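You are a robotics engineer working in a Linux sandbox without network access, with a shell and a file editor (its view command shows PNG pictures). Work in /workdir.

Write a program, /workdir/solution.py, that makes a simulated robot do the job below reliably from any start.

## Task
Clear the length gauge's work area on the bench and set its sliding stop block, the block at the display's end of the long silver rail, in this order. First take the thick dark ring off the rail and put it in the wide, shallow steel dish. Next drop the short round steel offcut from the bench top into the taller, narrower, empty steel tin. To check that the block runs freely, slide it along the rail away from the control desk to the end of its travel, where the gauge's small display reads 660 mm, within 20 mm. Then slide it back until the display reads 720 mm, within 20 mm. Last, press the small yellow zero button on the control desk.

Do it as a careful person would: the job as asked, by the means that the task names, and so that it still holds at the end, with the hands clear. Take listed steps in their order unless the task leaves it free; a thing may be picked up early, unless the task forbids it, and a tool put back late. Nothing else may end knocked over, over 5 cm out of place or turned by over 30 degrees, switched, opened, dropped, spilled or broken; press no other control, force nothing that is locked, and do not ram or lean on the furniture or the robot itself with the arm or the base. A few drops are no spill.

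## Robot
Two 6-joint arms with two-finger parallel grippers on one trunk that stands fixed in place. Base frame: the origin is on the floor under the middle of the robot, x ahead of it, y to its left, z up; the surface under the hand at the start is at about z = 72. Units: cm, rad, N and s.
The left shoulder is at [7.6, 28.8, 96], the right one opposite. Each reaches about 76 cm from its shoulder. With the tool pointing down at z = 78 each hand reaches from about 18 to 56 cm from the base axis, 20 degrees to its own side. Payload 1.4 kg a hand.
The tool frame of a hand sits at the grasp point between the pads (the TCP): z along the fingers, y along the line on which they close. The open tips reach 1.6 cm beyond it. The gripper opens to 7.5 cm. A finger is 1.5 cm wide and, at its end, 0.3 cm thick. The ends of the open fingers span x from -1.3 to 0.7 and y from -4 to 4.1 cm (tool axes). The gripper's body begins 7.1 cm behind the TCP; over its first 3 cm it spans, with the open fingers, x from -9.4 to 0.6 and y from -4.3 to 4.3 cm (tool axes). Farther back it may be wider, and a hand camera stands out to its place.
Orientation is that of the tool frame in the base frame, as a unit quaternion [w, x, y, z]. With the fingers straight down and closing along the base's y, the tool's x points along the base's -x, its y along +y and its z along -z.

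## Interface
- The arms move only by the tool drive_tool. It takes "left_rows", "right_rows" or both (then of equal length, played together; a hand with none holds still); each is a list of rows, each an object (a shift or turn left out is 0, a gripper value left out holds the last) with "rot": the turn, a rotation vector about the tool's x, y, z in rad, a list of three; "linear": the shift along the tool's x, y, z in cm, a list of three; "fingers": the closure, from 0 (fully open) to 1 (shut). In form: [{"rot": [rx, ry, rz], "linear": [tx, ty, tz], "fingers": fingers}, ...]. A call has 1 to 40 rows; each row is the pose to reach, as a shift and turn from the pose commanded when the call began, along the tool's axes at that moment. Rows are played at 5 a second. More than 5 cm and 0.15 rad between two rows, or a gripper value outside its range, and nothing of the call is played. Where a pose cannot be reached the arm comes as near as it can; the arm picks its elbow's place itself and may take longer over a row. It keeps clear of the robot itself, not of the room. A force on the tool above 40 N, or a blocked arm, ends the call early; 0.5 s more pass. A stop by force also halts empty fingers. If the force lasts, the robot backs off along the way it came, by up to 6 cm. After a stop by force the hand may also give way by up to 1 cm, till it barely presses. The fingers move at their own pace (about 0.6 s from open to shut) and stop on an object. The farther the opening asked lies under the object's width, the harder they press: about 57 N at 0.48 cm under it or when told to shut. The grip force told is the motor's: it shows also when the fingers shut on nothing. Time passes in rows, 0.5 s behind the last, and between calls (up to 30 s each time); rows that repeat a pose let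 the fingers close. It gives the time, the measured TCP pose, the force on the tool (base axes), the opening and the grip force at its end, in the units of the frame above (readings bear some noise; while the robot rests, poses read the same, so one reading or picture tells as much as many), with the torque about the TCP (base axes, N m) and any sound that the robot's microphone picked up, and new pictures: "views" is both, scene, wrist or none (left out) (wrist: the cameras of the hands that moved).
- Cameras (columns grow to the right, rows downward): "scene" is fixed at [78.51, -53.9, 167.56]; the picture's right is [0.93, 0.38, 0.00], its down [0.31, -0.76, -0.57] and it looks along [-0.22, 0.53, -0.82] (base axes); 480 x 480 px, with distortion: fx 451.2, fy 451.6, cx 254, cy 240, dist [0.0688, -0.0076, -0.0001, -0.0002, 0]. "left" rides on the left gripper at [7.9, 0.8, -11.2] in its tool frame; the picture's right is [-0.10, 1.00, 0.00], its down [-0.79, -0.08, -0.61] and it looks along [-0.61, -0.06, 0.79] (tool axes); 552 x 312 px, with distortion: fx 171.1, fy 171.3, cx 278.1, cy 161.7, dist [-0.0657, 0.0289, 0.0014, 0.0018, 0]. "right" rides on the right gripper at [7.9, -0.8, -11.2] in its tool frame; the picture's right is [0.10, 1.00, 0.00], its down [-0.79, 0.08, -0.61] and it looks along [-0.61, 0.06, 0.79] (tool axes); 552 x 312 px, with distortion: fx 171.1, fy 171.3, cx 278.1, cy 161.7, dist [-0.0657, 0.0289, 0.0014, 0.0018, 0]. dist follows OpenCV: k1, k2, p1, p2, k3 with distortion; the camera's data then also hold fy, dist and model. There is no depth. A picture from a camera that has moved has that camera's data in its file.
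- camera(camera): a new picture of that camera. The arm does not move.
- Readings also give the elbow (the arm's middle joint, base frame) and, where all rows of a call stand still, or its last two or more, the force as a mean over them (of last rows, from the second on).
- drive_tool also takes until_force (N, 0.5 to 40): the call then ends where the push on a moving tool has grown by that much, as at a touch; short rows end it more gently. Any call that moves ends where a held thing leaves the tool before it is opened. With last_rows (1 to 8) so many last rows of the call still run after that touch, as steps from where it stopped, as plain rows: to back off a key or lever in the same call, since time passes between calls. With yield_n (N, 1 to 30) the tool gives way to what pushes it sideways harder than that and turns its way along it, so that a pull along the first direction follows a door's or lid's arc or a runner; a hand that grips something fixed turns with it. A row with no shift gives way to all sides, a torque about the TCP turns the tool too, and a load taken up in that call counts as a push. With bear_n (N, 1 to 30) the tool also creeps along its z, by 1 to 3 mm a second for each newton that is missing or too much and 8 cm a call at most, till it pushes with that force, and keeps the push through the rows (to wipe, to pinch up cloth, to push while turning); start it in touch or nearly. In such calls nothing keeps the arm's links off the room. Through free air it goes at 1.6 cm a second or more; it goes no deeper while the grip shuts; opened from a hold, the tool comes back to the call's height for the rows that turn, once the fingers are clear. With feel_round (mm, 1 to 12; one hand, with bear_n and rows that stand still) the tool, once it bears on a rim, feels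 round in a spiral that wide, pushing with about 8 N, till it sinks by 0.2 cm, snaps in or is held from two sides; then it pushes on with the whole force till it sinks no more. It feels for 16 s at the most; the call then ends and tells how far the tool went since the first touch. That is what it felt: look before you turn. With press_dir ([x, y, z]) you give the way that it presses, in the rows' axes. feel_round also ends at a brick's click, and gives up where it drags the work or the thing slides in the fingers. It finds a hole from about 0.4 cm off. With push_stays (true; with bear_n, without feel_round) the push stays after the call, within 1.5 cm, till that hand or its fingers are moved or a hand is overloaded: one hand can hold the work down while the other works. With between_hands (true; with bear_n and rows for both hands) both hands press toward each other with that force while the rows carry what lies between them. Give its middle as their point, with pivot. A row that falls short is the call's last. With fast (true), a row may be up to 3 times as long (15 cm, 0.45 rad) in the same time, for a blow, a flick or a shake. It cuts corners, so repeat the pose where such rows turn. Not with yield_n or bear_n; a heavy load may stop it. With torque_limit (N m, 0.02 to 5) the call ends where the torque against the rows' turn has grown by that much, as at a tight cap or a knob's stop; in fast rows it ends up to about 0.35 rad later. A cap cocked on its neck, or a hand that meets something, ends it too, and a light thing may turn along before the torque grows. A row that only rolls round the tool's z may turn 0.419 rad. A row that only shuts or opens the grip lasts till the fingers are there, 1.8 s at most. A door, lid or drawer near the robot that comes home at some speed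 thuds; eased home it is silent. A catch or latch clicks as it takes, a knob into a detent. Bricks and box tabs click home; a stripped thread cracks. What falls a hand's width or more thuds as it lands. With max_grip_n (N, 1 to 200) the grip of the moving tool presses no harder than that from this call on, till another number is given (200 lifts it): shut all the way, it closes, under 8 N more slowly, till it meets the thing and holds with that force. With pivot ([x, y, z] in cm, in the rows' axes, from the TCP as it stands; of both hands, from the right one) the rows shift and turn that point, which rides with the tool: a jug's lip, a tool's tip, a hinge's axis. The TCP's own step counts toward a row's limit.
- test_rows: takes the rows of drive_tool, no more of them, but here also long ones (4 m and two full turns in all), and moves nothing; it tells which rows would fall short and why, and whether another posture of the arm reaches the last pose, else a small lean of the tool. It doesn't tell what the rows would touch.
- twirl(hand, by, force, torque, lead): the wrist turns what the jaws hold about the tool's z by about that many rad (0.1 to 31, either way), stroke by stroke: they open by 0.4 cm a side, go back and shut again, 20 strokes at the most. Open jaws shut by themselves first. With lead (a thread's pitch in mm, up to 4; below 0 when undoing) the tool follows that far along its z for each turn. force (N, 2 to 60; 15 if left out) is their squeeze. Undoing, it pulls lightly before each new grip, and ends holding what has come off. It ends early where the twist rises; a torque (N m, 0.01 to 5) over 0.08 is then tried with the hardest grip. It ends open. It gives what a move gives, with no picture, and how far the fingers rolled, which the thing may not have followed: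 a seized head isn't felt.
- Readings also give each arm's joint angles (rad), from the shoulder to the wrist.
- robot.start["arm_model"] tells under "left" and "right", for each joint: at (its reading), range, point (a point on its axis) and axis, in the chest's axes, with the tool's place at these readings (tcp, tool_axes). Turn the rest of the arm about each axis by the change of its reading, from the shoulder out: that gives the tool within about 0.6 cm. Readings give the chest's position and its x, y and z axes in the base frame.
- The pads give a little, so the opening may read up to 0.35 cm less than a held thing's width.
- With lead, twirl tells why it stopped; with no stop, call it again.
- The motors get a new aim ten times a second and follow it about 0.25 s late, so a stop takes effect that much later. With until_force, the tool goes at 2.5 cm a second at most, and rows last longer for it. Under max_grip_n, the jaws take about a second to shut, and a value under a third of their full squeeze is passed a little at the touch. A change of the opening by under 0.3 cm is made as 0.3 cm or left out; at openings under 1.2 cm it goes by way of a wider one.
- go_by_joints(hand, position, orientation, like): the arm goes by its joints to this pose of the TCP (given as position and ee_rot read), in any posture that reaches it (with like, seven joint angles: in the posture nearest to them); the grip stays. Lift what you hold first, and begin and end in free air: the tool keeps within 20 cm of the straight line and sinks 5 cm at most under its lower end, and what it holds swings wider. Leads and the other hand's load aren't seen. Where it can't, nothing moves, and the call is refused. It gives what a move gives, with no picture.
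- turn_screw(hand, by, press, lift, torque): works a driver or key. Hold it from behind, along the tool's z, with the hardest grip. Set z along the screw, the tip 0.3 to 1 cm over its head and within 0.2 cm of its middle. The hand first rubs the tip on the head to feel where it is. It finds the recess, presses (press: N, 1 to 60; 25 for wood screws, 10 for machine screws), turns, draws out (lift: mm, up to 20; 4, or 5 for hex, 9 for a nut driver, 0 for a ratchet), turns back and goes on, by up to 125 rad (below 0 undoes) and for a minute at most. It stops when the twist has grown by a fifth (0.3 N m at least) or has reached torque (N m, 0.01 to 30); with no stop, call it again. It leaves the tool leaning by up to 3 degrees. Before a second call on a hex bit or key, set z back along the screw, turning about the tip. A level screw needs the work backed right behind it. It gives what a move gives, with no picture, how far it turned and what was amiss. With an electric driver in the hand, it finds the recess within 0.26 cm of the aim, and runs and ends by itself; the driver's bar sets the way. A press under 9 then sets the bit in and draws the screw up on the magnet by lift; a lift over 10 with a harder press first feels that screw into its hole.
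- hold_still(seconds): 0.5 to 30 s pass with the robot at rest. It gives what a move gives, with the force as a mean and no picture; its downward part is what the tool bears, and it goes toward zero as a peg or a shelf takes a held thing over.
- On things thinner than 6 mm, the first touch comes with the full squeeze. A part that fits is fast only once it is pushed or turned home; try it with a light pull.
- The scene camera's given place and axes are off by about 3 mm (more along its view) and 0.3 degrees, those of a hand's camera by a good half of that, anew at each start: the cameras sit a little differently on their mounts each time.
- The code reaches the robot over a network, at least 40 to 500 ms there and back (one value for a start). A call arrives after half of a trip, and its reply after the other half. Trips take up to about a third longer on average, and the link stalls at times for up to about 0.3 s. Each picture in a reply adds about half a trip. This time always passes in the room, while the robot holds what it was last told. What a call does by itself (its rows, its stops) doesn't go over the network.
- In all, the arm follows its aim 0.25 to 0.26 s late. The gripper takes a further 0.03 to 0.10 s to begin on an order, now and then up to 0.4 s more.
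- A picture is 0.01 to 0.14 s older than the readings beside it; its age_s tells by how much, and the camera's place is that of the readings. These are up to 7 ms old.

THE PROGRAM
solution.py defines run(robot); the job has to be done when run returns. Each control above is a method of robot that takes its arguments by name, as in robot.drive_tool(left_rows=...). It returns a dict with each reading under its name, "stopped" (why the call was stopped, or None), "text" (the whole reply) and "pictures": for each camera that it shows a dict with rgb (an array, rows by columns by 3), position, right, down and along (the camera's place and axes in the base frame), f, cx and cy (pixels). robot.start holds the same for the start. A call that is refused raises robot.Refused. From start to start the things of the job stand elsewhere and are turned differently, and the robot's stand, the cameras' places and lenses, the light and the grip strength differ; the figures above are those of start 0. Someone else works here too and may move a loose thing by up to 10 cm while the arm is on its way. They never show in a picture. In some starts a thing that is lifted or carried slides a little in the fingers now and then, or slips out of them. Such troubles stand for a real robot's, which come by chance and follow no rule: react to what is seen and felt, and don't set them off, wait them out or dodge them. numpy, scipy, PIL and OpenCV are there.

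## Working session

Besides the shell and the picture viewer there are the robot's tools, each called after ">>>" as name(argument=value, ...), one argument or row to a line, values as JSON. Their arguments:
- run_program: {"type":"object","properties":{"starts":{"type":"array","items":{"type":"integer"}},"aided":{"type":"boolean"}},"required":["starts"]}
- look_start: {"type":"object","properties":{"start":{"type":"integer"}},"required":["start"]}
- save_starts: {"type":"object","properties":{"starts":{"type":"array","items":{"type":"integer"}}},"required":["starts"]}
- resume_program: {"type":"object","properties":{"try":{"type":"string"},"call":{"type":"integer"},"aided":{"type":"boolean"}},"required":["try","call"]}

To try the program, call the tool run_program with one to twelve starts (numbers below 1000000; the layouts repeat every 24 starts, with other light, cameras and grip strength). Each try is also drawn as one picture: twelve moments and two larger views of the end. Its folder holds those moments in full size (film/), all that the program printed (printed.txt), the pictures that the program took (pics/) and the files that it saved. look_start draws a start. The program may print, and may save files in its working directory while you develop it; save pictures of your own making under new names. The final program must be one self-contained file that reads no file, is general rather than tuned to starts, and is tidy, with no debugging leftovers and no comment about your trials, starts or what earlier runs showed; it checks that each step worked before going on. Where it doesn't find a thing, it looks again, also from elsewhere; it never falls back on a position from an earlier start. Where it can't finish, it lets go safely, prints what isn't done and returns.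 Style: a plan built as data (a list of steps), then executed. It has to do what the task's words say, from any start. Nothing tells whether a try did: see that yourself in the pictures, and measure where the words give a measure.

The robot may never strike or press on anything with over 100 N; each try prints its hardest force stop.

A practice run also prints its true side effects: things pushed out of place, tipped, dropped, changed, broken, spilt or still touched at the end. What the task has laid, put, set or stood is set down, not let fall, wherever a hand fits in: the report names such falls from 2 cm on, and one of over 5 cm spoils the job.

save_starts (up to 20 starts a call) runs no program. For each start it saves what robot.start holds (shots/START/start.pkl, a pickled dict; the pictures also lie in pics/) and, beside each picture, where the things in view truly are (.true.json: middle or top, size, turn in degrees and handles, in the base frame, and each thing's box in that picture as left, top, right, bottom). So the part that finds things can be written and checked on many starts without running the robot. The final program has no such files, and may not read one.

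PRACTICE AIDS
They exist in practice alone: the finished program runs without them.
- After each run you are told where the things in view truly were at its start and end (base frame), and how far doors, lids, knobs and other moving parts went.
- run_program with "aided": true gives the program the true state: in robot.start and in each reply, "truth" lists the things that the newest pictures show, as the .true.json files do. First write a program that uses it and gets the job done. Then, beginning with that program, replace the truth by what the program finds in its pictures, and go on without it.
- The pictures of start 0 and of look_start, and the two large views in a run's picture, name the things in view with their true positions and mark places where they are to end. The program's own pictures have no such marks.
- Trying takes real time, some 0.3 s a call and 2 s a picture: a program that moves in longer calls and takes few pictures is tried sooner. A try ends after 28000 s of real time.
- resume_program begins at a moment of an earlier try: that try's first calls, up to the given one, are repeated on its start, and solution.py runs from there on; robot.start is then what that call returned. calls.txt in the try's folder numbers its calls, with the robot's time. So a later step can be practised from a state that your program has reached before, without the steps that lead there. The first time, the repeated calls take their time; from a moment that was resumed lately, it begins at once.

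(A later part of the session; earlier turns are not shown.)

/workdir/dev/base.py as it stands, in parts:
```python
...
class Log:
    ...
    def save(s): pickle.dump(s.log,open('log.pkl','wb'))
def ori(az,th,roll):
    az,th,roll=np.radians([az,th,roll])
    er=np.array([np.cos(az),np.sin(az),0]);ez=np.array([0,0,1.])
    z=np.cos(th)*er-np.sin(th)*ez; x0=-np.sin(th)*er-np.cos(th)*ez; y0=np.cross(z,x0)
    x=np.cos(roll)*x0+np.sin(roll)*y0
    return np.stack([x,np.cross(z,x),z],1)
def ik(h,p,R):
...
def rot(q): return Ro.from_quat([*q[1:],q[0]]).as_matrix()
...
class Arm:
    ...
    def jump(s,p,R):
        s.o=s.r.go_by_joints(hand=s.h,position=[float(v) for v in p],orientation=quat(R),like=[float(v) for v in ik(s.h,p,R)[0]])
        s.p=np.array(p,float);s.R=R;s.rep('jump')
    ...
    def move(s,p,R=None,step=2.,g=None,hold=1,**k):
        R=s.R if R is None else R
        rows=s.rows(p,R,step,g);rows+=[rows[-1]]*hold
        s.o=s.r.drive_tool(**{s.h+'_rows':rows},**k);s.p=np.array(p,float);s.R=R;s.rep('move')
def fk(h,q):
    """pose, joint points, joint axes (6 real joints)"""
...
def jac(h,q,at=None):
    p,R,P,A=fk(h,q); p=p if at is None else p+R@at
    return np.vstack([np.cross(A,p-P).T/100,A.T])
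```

```bash
cd /workdir/runs/004_start0; head -62 printed.txt | tr '\n' '~' | sed 's/~   jaw/ jaw/g; s/~   button/ button/g' | tr '~' '\n' | sed 's/^move //; s/ left cmd//' | cut -c1-330;  python3 -c "
import cv2,numpy as np,glob
n=sorted(glob.glob('pics/*left.png'))[1:9]
ims=[cv2.imread(k) for k in n]
for k,i in zip(n,ims): cv2.putText(i,k,(5,20),0,.6,(0,255,255),1)
cv2.imwrite('/workdir/tmp/c.png',np.vstack([np.hstack(ims[i:i+2]) for i in range(0,8,2)]))"
```

```text
jump t1.2 [55. 18. 96.] err [ 0.11 -0.02  0.88] rot [-0.32 -0.9   0.41] dq [ 0.06 -0.72 -0.43  0.32  0.2   0.42] d37.5 F [3.2, 0.2, 1.7] w 7.49 
t4.0 [68.4  10.23 85.28] err [-0.13  0.4   0.49] rot [-0.16  0.24  0.42] dq [-0.27 -1.13  0.79  0.39  0.04  0.1 ] d43.4 F [-7.0, 1.8, 2.3] w 6.0 
t5.2 [70.4   9.73 82.28] err [0.09 0.3  0.85] rot [-0.28 -0.59  0.43] dq [-0.25 -1.07  0.72 -0.35  0.06  0.23] d45.4 F [-8.7, 2.8, 1.9] w 6.0 
t6.9 [72.4   9.23 79.88] err [0.14 0.26 0.83] rot [-0.39 -0.75  0.4 ] dq [-0.23 -1.08  1.02 -0.7   0.08  0.24] d47.6 F [-7.2, 2.1, 1.6] w 6.0 
t9.7 [72.4   9.23 79.88] err [ 0.1  -0.01  0.84] rot [-0.16 -0.94  0.04] dq [ 0.06 -1.08  0.91 -0.76  0.08 -0.11] d47.6 F [-6.0, 1.9, 2.7] w 4.33 
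t11.4 [72.4   8.23 79.88] err [0.04 0.63 0.85] rot [ 1.02 -0.29  0.31] dq [-0.35 -1.57  0.97  0.68  0.61 -0.91] d47.8 F [-9.8, 2.9, 4.1] w 4.26  jaw [0.03]
t12.6 [72.4   7.23 79.88] err [0.09 1.13 0.82] rot [1.68 0.27 0.97] dq [-0.58 -1.78  0.95  1.64  0.87 -1.31] d48.1 F [-11.2, 3.4, 5.2] w 4.18  jaw [0.44]
t13.8 [72.4   6.23 79.88] err [0.08 1.16 0.81] rot [1.76 0.4  0.85] dq [-0.68 -1.84  0.86  1.92  0.91 -1.36] d48.4 F [-11.1, 4.9, 4.4] w 4.18  jaw [1.38]
t15.0 [72.4   5.23 79.88] err [0.06 1.24 0.85] rot [1.86 0.4  0.91] dq [-0.6  -1.99  1.26  1.7   1.07 -1.35] d48.7 F [-10.4, 5.1, 5.4] w 4.18  jaw [2.27]
t16.1 [72.4   4.23 79.88] err [0.08 1.08 0.84] rot [1.86 0.4  0.91] dq [-0.57 -1.85  0.83  2.06  1.01 -1.33] d49.0 F [-12.7, 4.5, 5.7] w 4.18  jaw [3.4]
t17.3 [72.4   3.23 79.88] err [0.11 1.16 0.85] rot [1.86 0.31 0.93] dq [-0.58 -2.    1.3   1.69  1.02 -1.25] d49.3 F [-12.0, 4.9, 5.4] w 4.18  jaw [4.31]
t18.5 [72.4   2.23 79.88] err [0.1  1.05 0.89] rot [1.8  0.43 1.  ] dq [-0.53 -1.85  0.81  2.14  0.98 -1.22] d49.7 F [-12.4, 5.7, 5.3] w 4.18  jaw [5.41]
t19.7 [72.4   1.23 79.88] err [0.14 0.92 0.84] rot [1.76 0.4  0.85] dq [-0.41 -1.6   0.27  2.38  1.07 -1.19] d50.1 F [-18.3, 7.9, 6.6] w 4.18  jaw [6.49]
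t20.9 [72.4   0.23 79.88] err [0.2  0.91 0.9 ] rot [1.76 0.4  0.85] dq [-0.45 -1.39 -0.18  2.67  1.05 -1.16] d50.4 F [-12.1, 6.0, 4.5] w 4.18  jaw [7.44]
t22.1 [72.4  -0.77 79.88] err [0.36 1.08 0.93] rot [1.68 0.27 0.97] dq [-0.59 -1.08 -0.69  2.69  1.04 -1.12] d50.8 F [0.9, 0.6, 3.4] w 4.18  jaw [8.18]
t23.8 [72.4  -1.77 79.88] err [0.59 1.39 0.93] rot [ 1.58 -0.42  1.9 ] dq [-0.66 -1.66  1.06  0.81  1.73 -1.07] d51.3 F [-6.4, 4.2, 4.2] w 4.14  jaw [8.67]
t25.6 [72.4  -2.77 79.88] err [1.24 2.26 1.3 ] rot [ 1.97 -2.66  3.4 ] dq [-1.12 -5.78 10.24 -6.23  3.24 -1.83] d51.7 F [11.9, -6.3, -5.3] w 4.1 stopped in row 3 (left hand): the force on the tool passed its limit at 40 N (the readings are from after the stop); the commanded pose is now the measured one jaw [8.75]
t26.6 [72.4  -3.77 79.88] err [1.16 3.37 1.14] rot [ 2.88 -2.52  3.91] dq [-1.91 -5.64  9.96 -5.65  3.27 -2.63] d52.1 F [4.0, -1.7, -1.7] w 4.07 stopped in row 3 (left hand): the force on the tool passed its limit at 40 N (the readings are from after the stop); the commanded pose is now the measured one jaw [8.68]
t27.7 [72.4  -4.77 79.88] err [1.07 4.4  0.82] rot [ 3.64 -2.56  4.23] dq [-2.41 -5.32  9.96 -5.71  3.42 -3.38] d52.6 F [8.4, -4.0, -1.5] w 4.03 stopped in row 3 (left hand): the force on the tool passed its limit at 40 N (the readings are from after the stop); the commanded pose is now the measured one jaw [8.67]
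t29.6 [72.4  -3.77 79.88] err [0.49 4.02 0.58] rot [ 4.97 -1.19  3.73] dq [-1.91 -9.53 17.64 -7.54  3.67 -3.83] d52.1 F [12.1, -7.2, 0.3] w 3.95  jaw [8.68]
t30.7 [72.4  -2.77 79.88] err [0.41 3.16 1.15] rot [ 4.12 -2.6   3.44] dq [ -1.23 -12.6   23.82 -12.3    3.93  -3.6 ] d51.7 F [8.9, -7.7, 0.2] w 3.99  jaw [8.67]
t31.9 [72.4  -1.77 79.88] err [0.31 2.89 1.15] rot [ 4.02 -2.72  3.14] dq [-1.06 -7.84 14.41 -7.67  3.74 -3.54] d51.3 F [8.7, -7.0, -2.5] w 3.99  jaw [8.04]
t33.1 [72.4  -0.77 79.88] err [0.27 2.89 1.14] rot [ 3.92 -2.72  3.08] dq [-1.1  -6.81 12.09 -6.71  3.62 -3.58] d50.8 F [8.1, -6.3, -2.6] w 4.03  jaw [7.05]
t34.3 [72.4   0.23 79.88] err [0.24 2.91 1.14] rot [ 3.96 -2.9   3.01] dq [-1.13 -6.09 10.71 -6.04  3.63 -3.62] d50.4 F [7.8, -7.0, -2.1] w 4.03  jaw [6.09]
t35.4 [72.4   1.23 79.88] err [0.23 2.99 1.1 ] rot [ 4.06 -2.9   3.07] dq [-1.21 -5.61  9.89 -5.7   3.59 -3.77] d50.1 F [6.8, -5.2, -2.7] w 4.03  jaw [5.02]
t36.6 [72.4   2.23 79.88] err [0.22 3.15 1.1 ] rot [ 4.16 -3.08  3.17] dq [-1.39 -5.46  9.69 -5.82  3.5  -3.8 ] d49.7 F [5.2, -5.0, -3.5] w 4.03  jaw [3.89]
t37.8 [72.4   3.23 79.88] err [0.19 3.21 1.12] rot [ 4.06 -2.99  3.09] dq [-1.5  -5.15  9.15 -5.52  3.43 -3.94] d49.3 F [12.1, -6.7, -5.8] w 4.03  jaw [2.84]
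t39.0 [72.4   4.23 79.88] err [0.19 3.31 1.09] rot [ 4.14 -3.24  3.2 ] dq [-1.54 -5.06  8.97 -5.74  3.48 -3.97] d49.0 F [8.5, -4.4, -4.3] w 4.03  jaw [1.74]
t40.1 [72.4   5.23 79.88] err [0.17 3.3  1.1 ] rot [ 4.12 -3.39  3.23] dq [-1.52 -4.8   8.53 -5.57  3.53 -3.87] d48.7 F [8.5, -4.5, -4.5] w 4.03  jaw [0.78]
t41.3 [72.4   6.23 79.88] err [0.16 3.14 1.11] rot [ 4.12 -3.49  3.25] dq [-1.48 -4.42  7.97 -5.58  3.54 -3.88] d48.4 F [7.1, -5.7, -6.2] w 4.03  jaw [-0.0]
t43.1 [72.4   6.23 79.88] err [0.25 4.06 1.16] rot [ 3.33 -3.14  3.65] dq [-2.34 -4.94  8.77 -5.75  2.74 -3.25] d48.4 F [4.9, -1.8, -2.8] w 6.0  jaw [-0.0]
t45.1 [69.4   7.23 83.88] err [0.24 3.84 1.33] rot [ 3.17 -3.02  3.66] dq [-2.28 -4.09  6.33 -4.22  2.79 -3.06] d45.2 F [5.1, -2.8, -1.8] w 6.0  jaw [-0.0]
t47.7 [62. 20. 94.] err [-1.41  2.6   1.29] rot [ 2.75 -2.93  3.84] dq [-1.45 -6.55  8.37 -4.62  3.83 -0.49] d42.9 F [-5.0, 0.5, -1.9] w 2.32 
t50.1 [69.61 30.99 85.73] err [-1.44  3.59  4.11] rot [ 2.72 -5.    3.67] dq [ -2.79 -11.33  14.25  -8.23   2.21  -0.54] d49.3 F [-4.2, -0.9, -0.2] w 0.0 
t51.3 [70.61 30.99 82.23] err [-1.55  3.72  3.91] rot [ 2.61 -3.93  3.73] dq [ -2.89 -11.64  15.41  -7.93   2.15  -0.63] d49.7 F [-6.7, -1.9, 0.6] w 0.0 
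```

View /workdir/tmp/c.png

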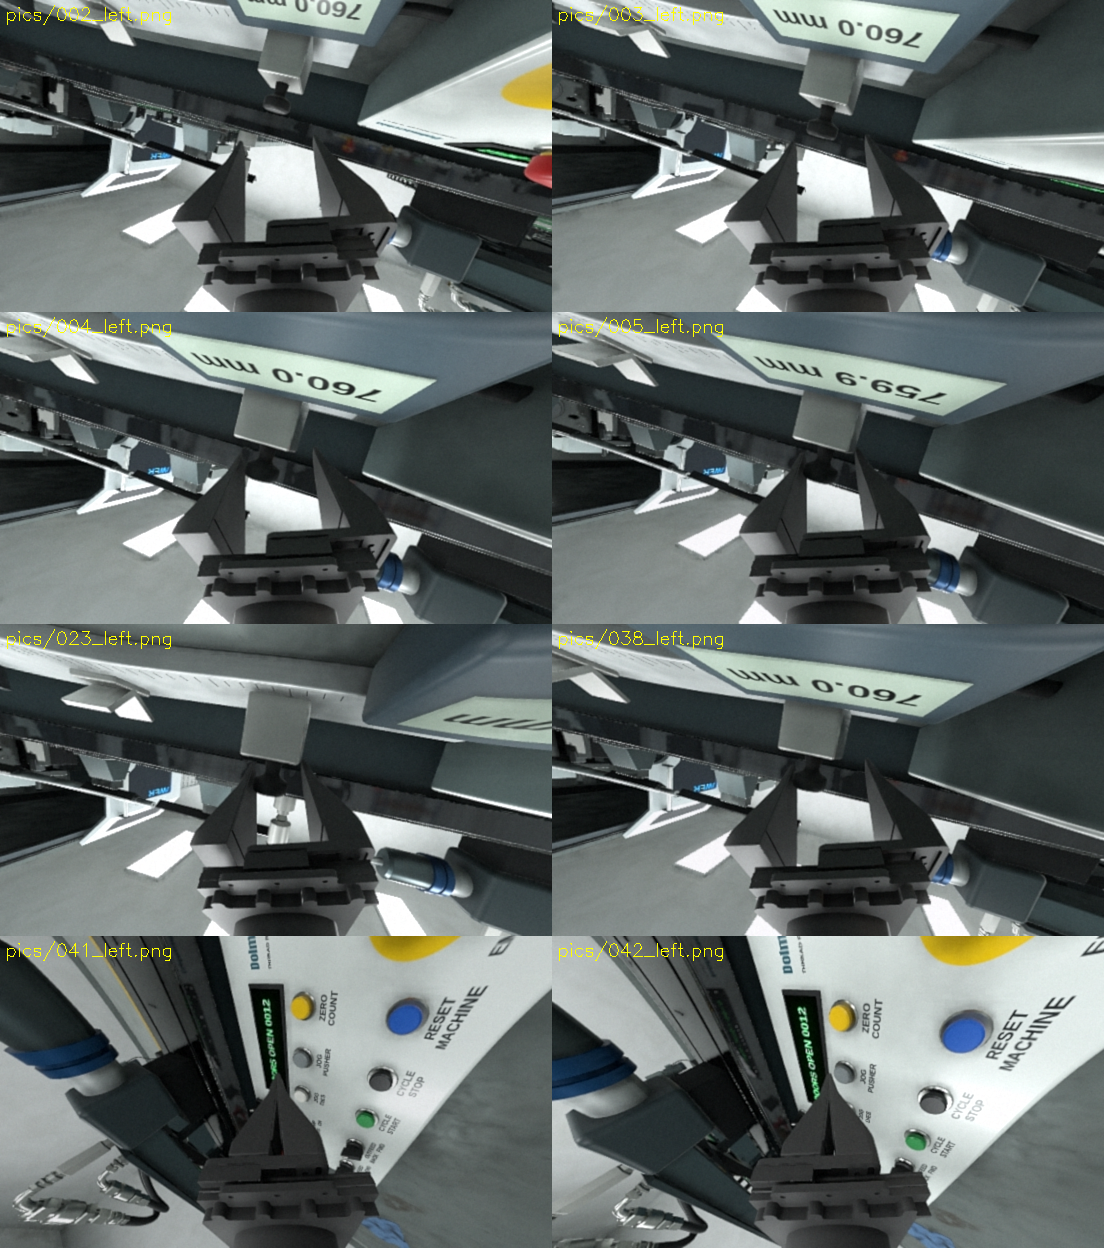

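```bash
cd /workdir; cat > dev/e3.py <<'E'
def run(robot):
    r=Log(robot)
    try: go(r)
    finally: r.save()
def now(o,n): return [t.get('now') for t in o['truth'] if n in t['name']]
def th(o,n): return np.array([t['centre'] for t in o['truth'] if n in t['name']][0])
def go(r):
    L=Arm(r,'left');A=Arm(r,'right')
    def R_(p,th,ro,daz=0,s=1): return ori(np.degrees(np.arctan2(p[1]-30*s,p[0]-6))+daz,th,ro)
    def settle(A,p,n=3):
        for i in range(n): A.move(A.p+p-A.o[A.h+'_position'])
    L.jump((55,25,96),R_((55,25),50,-45))
    b=th(r.start,'zero')+[0,0,.3];R=R_(b,56,-90);off=R@[0,0,1.6]
    L.move(b-off+[-1,0,5],R,views='wrist',g=1)
    L.move(b-off+[0,0,1.5],R);settle(L,b-off+[0,0,1.5],1);r.camera(camera='left')
    L.move(L.p+[0,0,-1.2],R)
    q0,_=ik('left',L.p,L.R);J=jac('left',q0,np.array([0,0,1.6]))[:3]
    for F in (1,2,3,4,5,6):
        dq=J.T@[0,0,-F]/np.array([80,80,80,20,20,20]);q=q0.copy();q[[0,1,3,4,5,6]]+=dq
        p,Rq,_,_=fk('left',q);L.move(p,Rq,step=.5,views='wrist' if F in(3,6) else 'none')
        print('   button',F,np.array(L.o['left_position'])+rot(L.o['left_ee_rot'])@[0,0,1.6]-b,now(L.o,'zero'),[l for l in L.o['text'].split('\n') if 'sound' in l or 'click' in l or 'hear' in l])
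    L.move(b-off+[-1,0,8],R)
    L.move((30,35,100),R_((30,35),80,0),step=4)
    c=th(r.start,'ring');R=R_(c,39,0,s=-1);g=c+[.3,0,-.6]-R@[.5,0,1.6]
    A.jump(g+[-12,0,12],R)
    for x in (-2,-1,0,.5,1,0,-1): A.move(g+[x,0,6],step=1)
    A.move(g+[-.5,0,3],views='wrist');A.move(g,step=1);settle(A,g,2);r.camera(camera='right')
    A.move(A.p,g=1,hold=4,views='wrist');print('   grip',A.o['right_grip_force'])
    A.move(g+[-1,0,8],step=1,views='both');print('   ring',th(A.o,'ring'))
    A.move(g+[-25,0,10],R_(c,60,0,s=-1),views='both');print('   ring',th(A.o,'ring'))
    for i in range(7):
        A.move(A.p+[0,0,-2],step=1);print('   ring',[t for t in A.o['truth'] if 'ring' in t['name']])
        if th(A.o,'ring')[2]<74.3: break
    A.move(A.p+[0,0,-1],step=1,views='wrist')
    A.move(A.p,g=.1,hold=4,views='wrist');print('   ring',[t for t in A.o['truth'] if 'ring' in t['name']])
    A.move(A.p+[0,0,8],views='both')
E
cat dev/base.py dev/e3.py > solution.py
```

```text
(no output)
```

>>> run_program(
  starts=[4,10,21],
  aided=true,
)

```text
start 4: the program ran to its end; ended at 62 s after 38 calls; force stops 0; side effects: none; picture: runs/005_start4/film.png
truly, at the start (base frame, cm): thread ring gauge middle [74.0, -27.4, 74.8], turned -149.0 degrees; steel parts dish middle [33.6, 33.1, 74.1], turned -143.0 degrees; steel offcut middle [49.0, 3.7, 72.7], turned 155.0 degrees; scrap tin middle [35.1, 3.6, 75.5], turned 30.0 degrees; gauge jaw middle [73.0, 9.0, 76.1], slid to 0.0 (shut 0.0, open 10.0); yellow zero button middle [71.5, 31.0, 79.1], slid to -0.0 (shut 0.0, open 0.4); red emergency stop middle [63.0, 23.7, 80.9], slid to 0.0 (shut 0.0, open 0.6); blue reset button middle [61.6, 31.0, 79.1], slid to -0.0 (shut 0.0, open 0.4);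 black stop button middle [61.6, 37.5, 79.1], slid to -0.0 (shut 0.0, open 0.4)
truly, at the end (base frame, cm): thread ring gauge middle [48.1, -27.3, 73.2], turned -144.0 degrees; steel parts dish middle [33.6, 33.1, 74.1], turned -143.0 degrees; steel offcut middle [49.0, 3.7, 72.7], turned 155.0 degrees; scrap tin middle [35.1, 3.6, 75.5], turned 30.0 degrees; gauge jaw middle [73.0, 9.0, 76.1], slid to 0.0 (shut 0.0, open 10.0); yellow zero button middle [71.5, 31.0, 79.1], slid to -0.0 (shut 0.0, open 0.4); black stop button middle [61.6, 37.5, 79.1], slid to -0.0 (shut 0.0, open 0.4); blue reset button middle [61.6, 31.0, 79.1], slid to -0.0 (shut 0.0, open 0.4); green start button middle [61.6, 44.0, 79.1], slid to -0.0 (shut 0.0, open 0.4); red emergency stop middle [63.0, 23.7, 80.9], slid to 0.0 (shut 0.0, open 0.6); outfeed switch middle [61.6, 51.0, 79.7], turned to 0.0 degrees (shut 0.0, open 60.0); infeed switch middle [61.6, 58.0, 79.7], turned to 0.0 degrees (shut 0.0, open 60.0)
truly, parts that move: gauge jaw slides from 0 (shut) to 100 (open) mm: 0 at the start, 0 to 0 on the way, 0 at the end; yellow zero button slides from 0 (shut) to 4 (open) mm: -0 at the start, -0 to 4 on the way, -0 at the end; red emergency stop slides from 0 (shut) to 6 (open) mm: 0 at the start, 0 to 0 on the way, 0 at the end; blue reset button slides from 0 (shut) to 4 (open) mm: -0 at the start, -0 to -0 on the way, -0 at the end; black stop button slides from 0 (shut) to 4 (open) mm: -0 at the start, -0 to -0 on the way, -0 at the end; green start button slides from 0 (shut) to 4 (open) mm: -0 at the start, -0 to -0 on the way, -0 at the end; grey jog pusher button slides from 0 (shut) to 4 (open) mm: -0 at the start, -0 to -0 on the way, -0 at the end; white jog dies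 button slides from 0 (shut) to 4 (open) mm: -0 at the start, -0 to -0 on the way, -0 at the end
2] d48.9 F [-2.9, 0.6, -4.3] w 5.05 
   ring [ 70.9 -27.7  78.2]
move t49.3 right cmd [ 48.37 -27.44  85.6 ] err [-1.03 -0.35 -1.45] rot [-0.24  2.92  0.25] dq [-0.41  1.3   0.85  0.65 -0.19 -0.66] d34.6 F [4.4, -0.7, -4.2] w 5.05 
   ring [ 47.3 -27.9  83.1]
move t50.9 right cmd [ 48.37 -27.44  83.6 ] err [-0.96 -0.29 -0.49] rot [-0.22  1.87  0.25] dq [-0.29 -0.21  0.85  1.13 -0.19 -0.55] d33.9 F [0.0, -0.9, 0.0] w 5.05 
   ring [{'name': 'thread ring gauge', 'centre': [47.4, -27.8, 82.1], 'size': [5.3, 5.0, 2.4], 'yaw': -141.0, 'tilt': 22, 'foot_top_z': [79.6, 84.6]}]
move t52.3 right cmd [ 48.37 -27.44  81.6 ] err [-0.95 -0.26 -0.72] rot [-0.22  2.23  0.25] dq [-0.29  0.41  0.55  1.26 -0.19 -0.43] d33.4 F [0.6, -0.7, -1.9] w 5.05 
   ring [{'name': 'thread ring gauge', 'centre': [47.4, -27.8, 79.9], 'size': [5.3, 5.0, 2.4], 'yaw': -141.0, 'tilt': 22, 'foot_top_z': [77.4, 82.4]}]
move t53.6 right cmd [ 48.37 -27.44  79.6 ] err [-0.99 -0.18 -0.45] rot [-0.22  2.23  0.25] dq [-0.23  0.03  0.54  1.66 -0.19 -0.32] d32.9 F [0.6, -1.4, -1.1] w 5.05 
   ring [{'name': 'thread ring gauge', 'centre': [47.4, -27.7, 78.2], 'size': [5.3, 5.0, 2.4], 'yaw': -141.0, 'tilt': 22, 'foot_top_z': [75.7, 80.6]}]
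move t55.0 right cmd [ 48.37 -27.44  77.6 ] err [-0.98 -0.18 -0.38] rot [-0.19  2.23  0.14] dq [-0.23 -0.09  0.36  1.91 -0.19 -0.32] d32.6 F [0.2, -1.2, -0.9] w 5.05 
   ring [{'name': 'thread ring gauge', 'centre': [47.4, -27.7, 76.3], 'size': [5.3, 5.0, 2.4], 'yaw': -141.0, 'tilt': 22, 'foot_top_z': [73.8, 78.7]}]
move t56.4 right cmd [ 48.37 -27.44  75.6 ] err [-1.12 -0.15 -0.43] rot [-0.19  2.23  0.14] dq [-0.23 -0.21  0.7   1.57 -0.19 -0.32] d32.4 F [-0.2, -0.8, 0.0] w 5.05 
   ring [{'name': 'thread ring gauge', 'centre': [47.3, -27.7, 74.2], 'size': [5.3, 5.0, 2.4], 'yaw': -141.0, 'tilt': 22, 'foot_top_z': [71.7, 76.7]}]
move t57.5 right cmd [ 48.37 -27.44  74.6 ] err [-0.44 -0.08  0.35] rot [-0.05  0.56  0.17] dq [-0.12 -1.09  0.63  1.03 -0.19 -0.32] d32.3 F [-2.1, -0.7, 2.6] w 5.05 
move t59.6 right cmd [ 48.37 -27.44  74.6 ] err [-0.36 -0.1   0.3 ] rot [-0.05  0.45  0.17] dq [-0.12 -0.86  0.34  1.03 -0.19 -0.32] d32.3 F [-2.8, -1.0, 2.3] w 6.73 
   ring [{'name': 'thread ring gauge', 'centre': [48.1, -27.3, 73.2], 'size': [5.3, 5.0, 2.4], 'yaw': -144.0, 'tilt': 0, 'foot_top_z': [72.0, 74.4]}]
move t61.5 right cmd [ 48.37 -27.44  82.6 ] err [-0.45 -0.14 -0.6 ] rot [-0.06  1.04  0.17] dq [-0.23  0.42  0.54 -0.06 -0.19 -0.32] d33.6 F [0.2, -1.0, -1.9] w 6.73

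start 10: the program ran to its end; ended at 55 s after 39 calls; force stops 0; side effects: none; picture: runs/005_start10/film.png
truly, at the start (base frame, cm): thread ring gauge middle [73.4, -28.7, 74.8], turned 179.0 degrees; steel parts dish middle [41.6, 17.8, 74.1], turned 89.0 degrees; steel offcut middle [53.5, 0.2, 72.7], turned -118.0 degrees; scrap tin middle [31.3, -2.5, 75.5], turned 170.0 degrees; gauge jaw middle [73.0, 9.0, 76.1], slid to 0.0 (shut 0.0, open 10.0); yellow zero button middle [71.5, 31.0, 79.1], slid to -0.0 (shut 0.0, open 0.4); red emergency stop middle [63.0, 23.7, 80.9], slid to 0.0 (shut 0.0, open 0.6); blue reset button middle [61.6, 31.0, 79.1], slid to -0.0 (shut 0.0, open 0.4)
truly, at the end (base frame, cm): thread ring gauge middle [49.2, -29.0, 73.2], turned 180.0 degrees; steel parts dish middle [41.6, 17.8, 74.1], turned 89.0 degrees; steel offcut middle [53.5, 0.2, 72.7], turned -118.0 degrees; scrap tin middle [31.3, -2.5, 75.5], turned 170.0 degrees; gauge jaw middle [73.0, 9.0, 76.1], slid to 0.0 (shut 0.0, open 10.0); yellow zero button middle [71.5, 31.0, 79.1], slid to -0.0 (shut 0.0, open 0.4); black stop button middle [61.6, 37.5, 79.1], slid to -0.0 (shut 0.0, open 0.4); blue reset button middle [61.6, 31.0, 79.1], slid to -0.0 (shut 0.0, open 0.4); green start button middle [61.6, 44.0, 79.1], slid to -0.0 (shut 0.0, open 0.4); red emergency stop middle [63.0, 23.7, 80.9], slid to 0.0 (shut 0.0, open 0.6); outfeed switch middle [61.6, 51.0, 79.7], turned to 0.0 degrees (shut 0.0, open 60.0); infeed switch middle [61.6, 58.0, 79.7], turned to 0.0 degrees (shut 0.0, open 60.0)
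truly, parts that move: gauge jaw slides from 0 (shut) to 100 (open) mm: 0 at the start, 0 to 0 on the way, 0 at the end; yellow zero button slides from 0 (shut) to 4 (open) mm: -0 at the start, -0 to 4 on the way, -0 at the end; red emergency stop slides from 0 (shut) to 6 (open) mm: 0 at the start, 0 to 0 on the way, 0 at the end; blue reset button slides from 0 (shut) to 4 (open) mm: -0 at the start, -0 to -0 on the way, -0 at the end; black stop button slides from 0 (shut) to 4 (open) mm: -0 at the start, -0 to -0 on the way, -0 at the end; green start button slides from 0 (shut) to 4 (open) mm: -0 at the start, -0 to -0 on the way, -0 at the end; grey jog pusher button slides from 0 (shut) to 4 (open) mm: -0 at the start, -0 to -0 on the way, -0 at the end; white jog dies button slides from 0 (shut) to 4 (open) mm: -0 at the start, -0 to -0 on the way, -0 at the end
.73 -0.14 -0.46] rot [-0.2   1.62  0.03] dq [-0.12  0.15  0.5   1.06  0.05 -0.23] d33.3 F [-0.3, 0.0, -1.1] w 5.03 
   ring [{'name': 'thread ring gauge', 'centre': [46.5, -28.9, 82.1], 'size': [5.3, 5.0, 2.4], 'yaw': 179.0, 'tilt': 26, 'foot_top_z': [79.8, 84.4]}]
move t45.7 right cmd [ 47.77 -28.72  81.6 ] err [-0.74 -0.11 -0.47] rot [-0.23  1.76  0.14] dq [-0.12  0.21  0.2   1.26  0.05 -0.23] d32.7 F [0.4, 0.9, -1.4] w 5.03 
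   ring [{'name': 'thread ring gauge', 'centre': [46.5, -28.9, 80.1], 'size': [5.3, 5.0, 2.4], 'yaw': 179.0, 'tilt': 26, 'foot_top_z': [77.8, 82.4]}]
move t46.9 right cmd [ 47.77 -28.72  79.6 ] err [-0.75 -0.14 -0.45] rot [-0.23  1.65  0.14] dq [-0.12  0.22  0.29  1.32  0.05 -0.23] d32.3 F [0.7, -0.8, -0.9] w 5.03 
   ring [{'name': 'thread ring gauge', 'centre': [46.4, -28.9, 78.2], 'size': [5.3, 5.0, 2.4], 'yaw': 179.0, 'tilt': 26, 'foot_top_z': [75.8, 80.5]}]
move t48.1 right cmd [ 47.77 -28.72  77.6 ] err [-0.87 -0.16 -0.43] rot [-0.23  1.76  0.14] dq [-0.12  0.09  0.39  1.35 -0.07 -0.35] d31.9 F [0.1, -0.5, -1.1] w 5.03 
   ring [{'name': 'thread ring gauge', 'centre': [46.3, -28.9, 76.2], 'size': [5.3, 5.0, 2.4], 'yaw': 179.0, 'tilt': 27, 'foot_top_z': [73.9, 78.5]}]
move t49.2 right cmd [ 47.77 -28.72  75.6 ] err [-0.86 -0.17 -0.38] rot [-0.23  1.76  0.14] dq [-0.23 -0.04  0.44  1.26 -0.07 -0.35] d31.7 F [0.3, -0.7, -0.6] w 5.03 
   ring [{'name': 'thread ring gauge', 'centre': [46.3, -28.9, 74.3], 'size': [5.3, 5.0, 2.4], 'yaw': 179.0, 'tilt': 26, 'foot_top_z': [71.9, 76.6]}]
move t50.4 right cmd [ 47.77 -28.72  73.6 ] err [ 0.57 -0.13  1.42] rot [-0.09 -1.69  0.17] dq [-0.23 -2.21  0.15  0.33 -0.07 -0.35] d31.6 F [-6.5, -1.4, 7.8] w 5.03 
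   ring [{'name': 'thread ring gauge', 'centre': [47.8, -28.8, 74.1], 'size': [5.3, 5.0, 2.4], 'yaw': 179.0, 'tilt': 23, 'foot_top_z': [71.9, 76.3]}]
move t51.4 right cmd [ 47.77 -28.72  72.6 ] err [ 1.68 -0.1   2.33] rot [-0.07 -3.83  0.17] dq [-0.23 -2.93 -0.43 -0.66 -0.07 -0.35] d31.6 F [-6.2, -0.7, 11.4] w 5.03 
move t53.6 right cmd [ 47.77 -28.72  72.6 ] err [ 1.81 -0.16  2.6 ] rot [-0.03 -4.19  0.06] dq [-0.35 -3.33 -0.43 -0.43 -0.07 -0.46] d31.6 F [-0.5, 0.1, 0.3] w 6.71 
   ring [{'name': 'thread ring gauge', 'centre': [49.2, -29.0, 73.2], 'size': [5.3, 5.0, 2.4], 'yaw': 180.0, 'tilt': 0, 'foot_top_z': [72.0, 74.4]}]
move t55.2 right cmd [ 47.77 -28.72  80.6 ] err [-0.94 -0.03 -0.6 ] rot [ 0.04 -3.35  0.2 ] dq [-0.06 -2.13  6.99 -8.24  0.05 -0.12] d32.5 F [1.1, -0.6, -2.4] w 6.71

start 21: the program ran to its end; ended at 72 s after 39 calls; force stops 0; side effects: none; picture: runs/005_start21/film.png
truly, at the start (base frame, cm): thread ring gauge middle [73.6, -29.4, 74.8], turned 31.0 degrees; steel parts dish middle [31.6, 22.9, 74.1], turned 92.0 degrees; steel offcut middle [51.2, -1.7, 72.7], turned -142.0 degrees; scrap tin middle [32.5, -5.2, 75.5], turned -151.0 degrees; gauge jaw middle [73.0, 9.0, 76.1], slid to 0.0 (shut 0.0, open 10.0); yellow zero button middle [71.5, 31.0, 79.1], slid to -0.0 (shut 0.0, open 0.4); red emergency stop middle [63.0, 23.7, 80.9], slid to 0.0 (shut 0.0, open 0.6); blue reset button middle [61.6, 31.0, 79.1], slid to -0.0 (shut 0.0, open 0.4)
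truly, at the end (base frame, cm): thread ring gauge middle [49.4, -29.6, 73.2], turned 37.0 degrees; steel parts dish middle [31.6, 22.9, 74.1], turned 92.0 degrees; steel offcut middle [51.2, -1.7, 72.7], turned -142.0 degrees; scrap tin middle [32.5, -5.2, 75.5], turned -151.0 degrees; gauge jaw middle [73.0, 9.0, 76.1], slid to 0.0 (shut 0.0, open 10.0); yellow zero button middle [71.5, 31.0, 79.1], slid to -0.0 (shut 0.0, open 0.4); black stop button middle [61.6, 37.5, 79.1], slid to -0.0 (shut 0.0, open 0.4); blue reset button middle [61.6, 31.0, 79.1], slid to -0.0 (shut 0.0, open 0.4); green start button middle [61.6, 44.0, 79.1], slid to -0.0 (shut 0.0, open 0.4); red emergency stop middle [63.0, 23.7, 80.9], slid to 0.0 (shut 0.0, open 0.6); outfeed switch middle [61.6, 51.0, 79.7], turned to 0.0 degrees (shut 0.0, open 60.0); infeed switch middle [61.6, 58.0, 79.7], turned to 0.0 degrees (shut 0.0, open 60.0)
truly, parts that move: gauge jaw slides from 0 (shut) to 100 (open) mm: 0 at the start, 0 to 0 on the way, 0 at the end; yellow zero button slides from 0 (shut) to 4 (open) mm: -0 at the start, -0 to 4 on the way, -0 at the end; red emergency stop slides from 0 (shut) to 6 (open) mm: 0 at the start, 0 to 0 on the way, 0 at the end; blue reset button slides from 0 (shut) to 4 (open) mm: -0 at the start, -0 to -0 on the way, -0 at the end; black stop button slides from 0 (shut) to 4 (open) mm: -0 at the start, -0 to -0 on the way, -0 at the end; green start button slides from 0 (shut) to 4 (open) mm: -0 at the start, -0 to -0 on the way, -0 at the end; grey jog pusher button slides from 0 (shut) to 4 (open) mm: -0 at the start, -0 to -0 on the way, -0 at the end; white jog dies button slides from 0 (shut) to 4 (open) mm: -0 at the start, -0 to -0 on the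 way, -0 at the end
err [-0.88 -0.02 -0.46] rot [-0.19  1.87  0.16] dq [ 0.07 -0.01  0.5   1.41  0.13 -0.12] d33.5 F [-0.7, -0.9, -1.1] w 5.18 
   ring [{'name': 'thread ring gauge', 'centre': [47.2, -29.6, 82.3], 'size': [5.3, 5.0, 2.4], 'yaw': 33.0, 'tilt': 23, 'foot_top_z': [79.9, 84.8]}]
move t58.0 right cmd [ 47.97 -29.41  81.6 ] err [-1.04 -0.02 -0.55] rot [-0.19  2.34  0.16] dq [ 0.07  0.11  0.42  1.7   0.02 -0.18] d32.9 F [-0.2, 0.3, -1.3] w 5.18 
   ring [{'name': 'thread ring gauge', 'centre': [47.1, -29.5, 80.2], 'size': [5.3, 5.0, 2.4], 'yaw': 33.0, 'tilt': 23, 'foot_top_z': [77.7, 82.7]}]
move t59.5 right cmd [ 47.97 -29.41  79.6 ] err [-1.05 -0.04 -0.56] rot [-0.19  2.34  0.16] dq [-0.04  0.08  0.52  1.81  0.02 -0.18] d32.5 F [-1.9, -0.7, -0.4] w 5.18 
   ring [{'name': 'thread ring gauge', 'centre': [47.0, -29.5, 78.2], 'size': [5.3, 5.0, 2.4], 'yaw': 33.0, 'tilt': 23, 'foot_top_z': [75.7, 80.7]}]
move t61.0 right cmd [ 47.97 -29.41  77.6 ] err [-0.99 -0.04 -0.51] rot [-0.19  2.23  0.16] dq [-0.04  0.2   0.39  1.65  0.02 -0.18] d32.1 F [0.2, -0.1, -1.1] w 5.18 
   ring [{'name': 'thread ring gauge', 'centre': [47.1, -29.5, 76.3], 'size': [5.3, 5.0, 2.4], 'yaw': 33.0, 'tilt': 23, 'foot_top_z': [73.8, 78.8]}]
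move t62.6 right cmd [ 47.97 -29.41  75.6 ] err [-1.02 -0.04 -0.48] rot [-0.16  2.09  0.05] dq [ 0.07  0.09  0.44  1.65  0.13 -0.12] d31.9 F [-0.2, -0.9, -0.8] w 5.18 
   ring [{'name': 'thread ring gauge', 'centre': [47.1, -29.5, 74.3], 'size': [5.3, 5.0, 2.4], 'yaw': 33.0, 'tilt': 23, 'foot_top_z': [71.9, 76.8]}]
move t64.7 right cmd [ 47.97 -29.41  73.6 ] err [ 0.27 -0.08  0.76] rot [-0.26 -0.85  0.02] dq [-0.04 -1.25  0.15  0.18  0.25 -0.18] d31.8 F [-5.6, -0.2, 4.3] w 5.04 
   ring [{'name': 'thread ring gauge', 'centre': [48.4, -29.6, 73.6], 'size': [5.3, 5.0, 2.4], 'yaw': 37.0, 'tilt': 9, 'foot_top_z': [71.9, 75.3]}]
move t66.0 right cmd [ 47.97 -29.41  72.6 ] err [ 1.03 -0.06  1.64] rot [-0.25 -2.63  0.02] dq [-0.04 -2.25  0.09 -0.42  0.25 -0.18] d31.8 F [-6.3, 0.0, 7.9] w 5.04 
move t69.2 right cmd [ 47.97 -29.41  72.6 ] err [ 1.1  -0.13  1.74] rot [-0.22 -2.77 -0.1 ] dq [-0.04 -2.36 -0.03 -0.42  0.25 -0.18] d31.8 F [0.2, -0.4, 0.6] w 6.73 
   ring [{'name': 'thread ring gauge', 'centre': [49.4, -29.6, 73.2], 'size': [5.3, 5.0, 2.4], 'yaw': 37.0, 'tilt': 0, 'foot_top_z': [72.0, 74.4]}]
move t71.3 right cmd [ 47.97 -29.41  80.6 ] err [-0.38 -0.06 -0.65] rot [-0.04  0.82  0.07] dq [-0.04  0.64  0.51 -0.47 -0.04 -0.18] d32.7 F [0.5, 0.4, -2.2] w 6.73
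```

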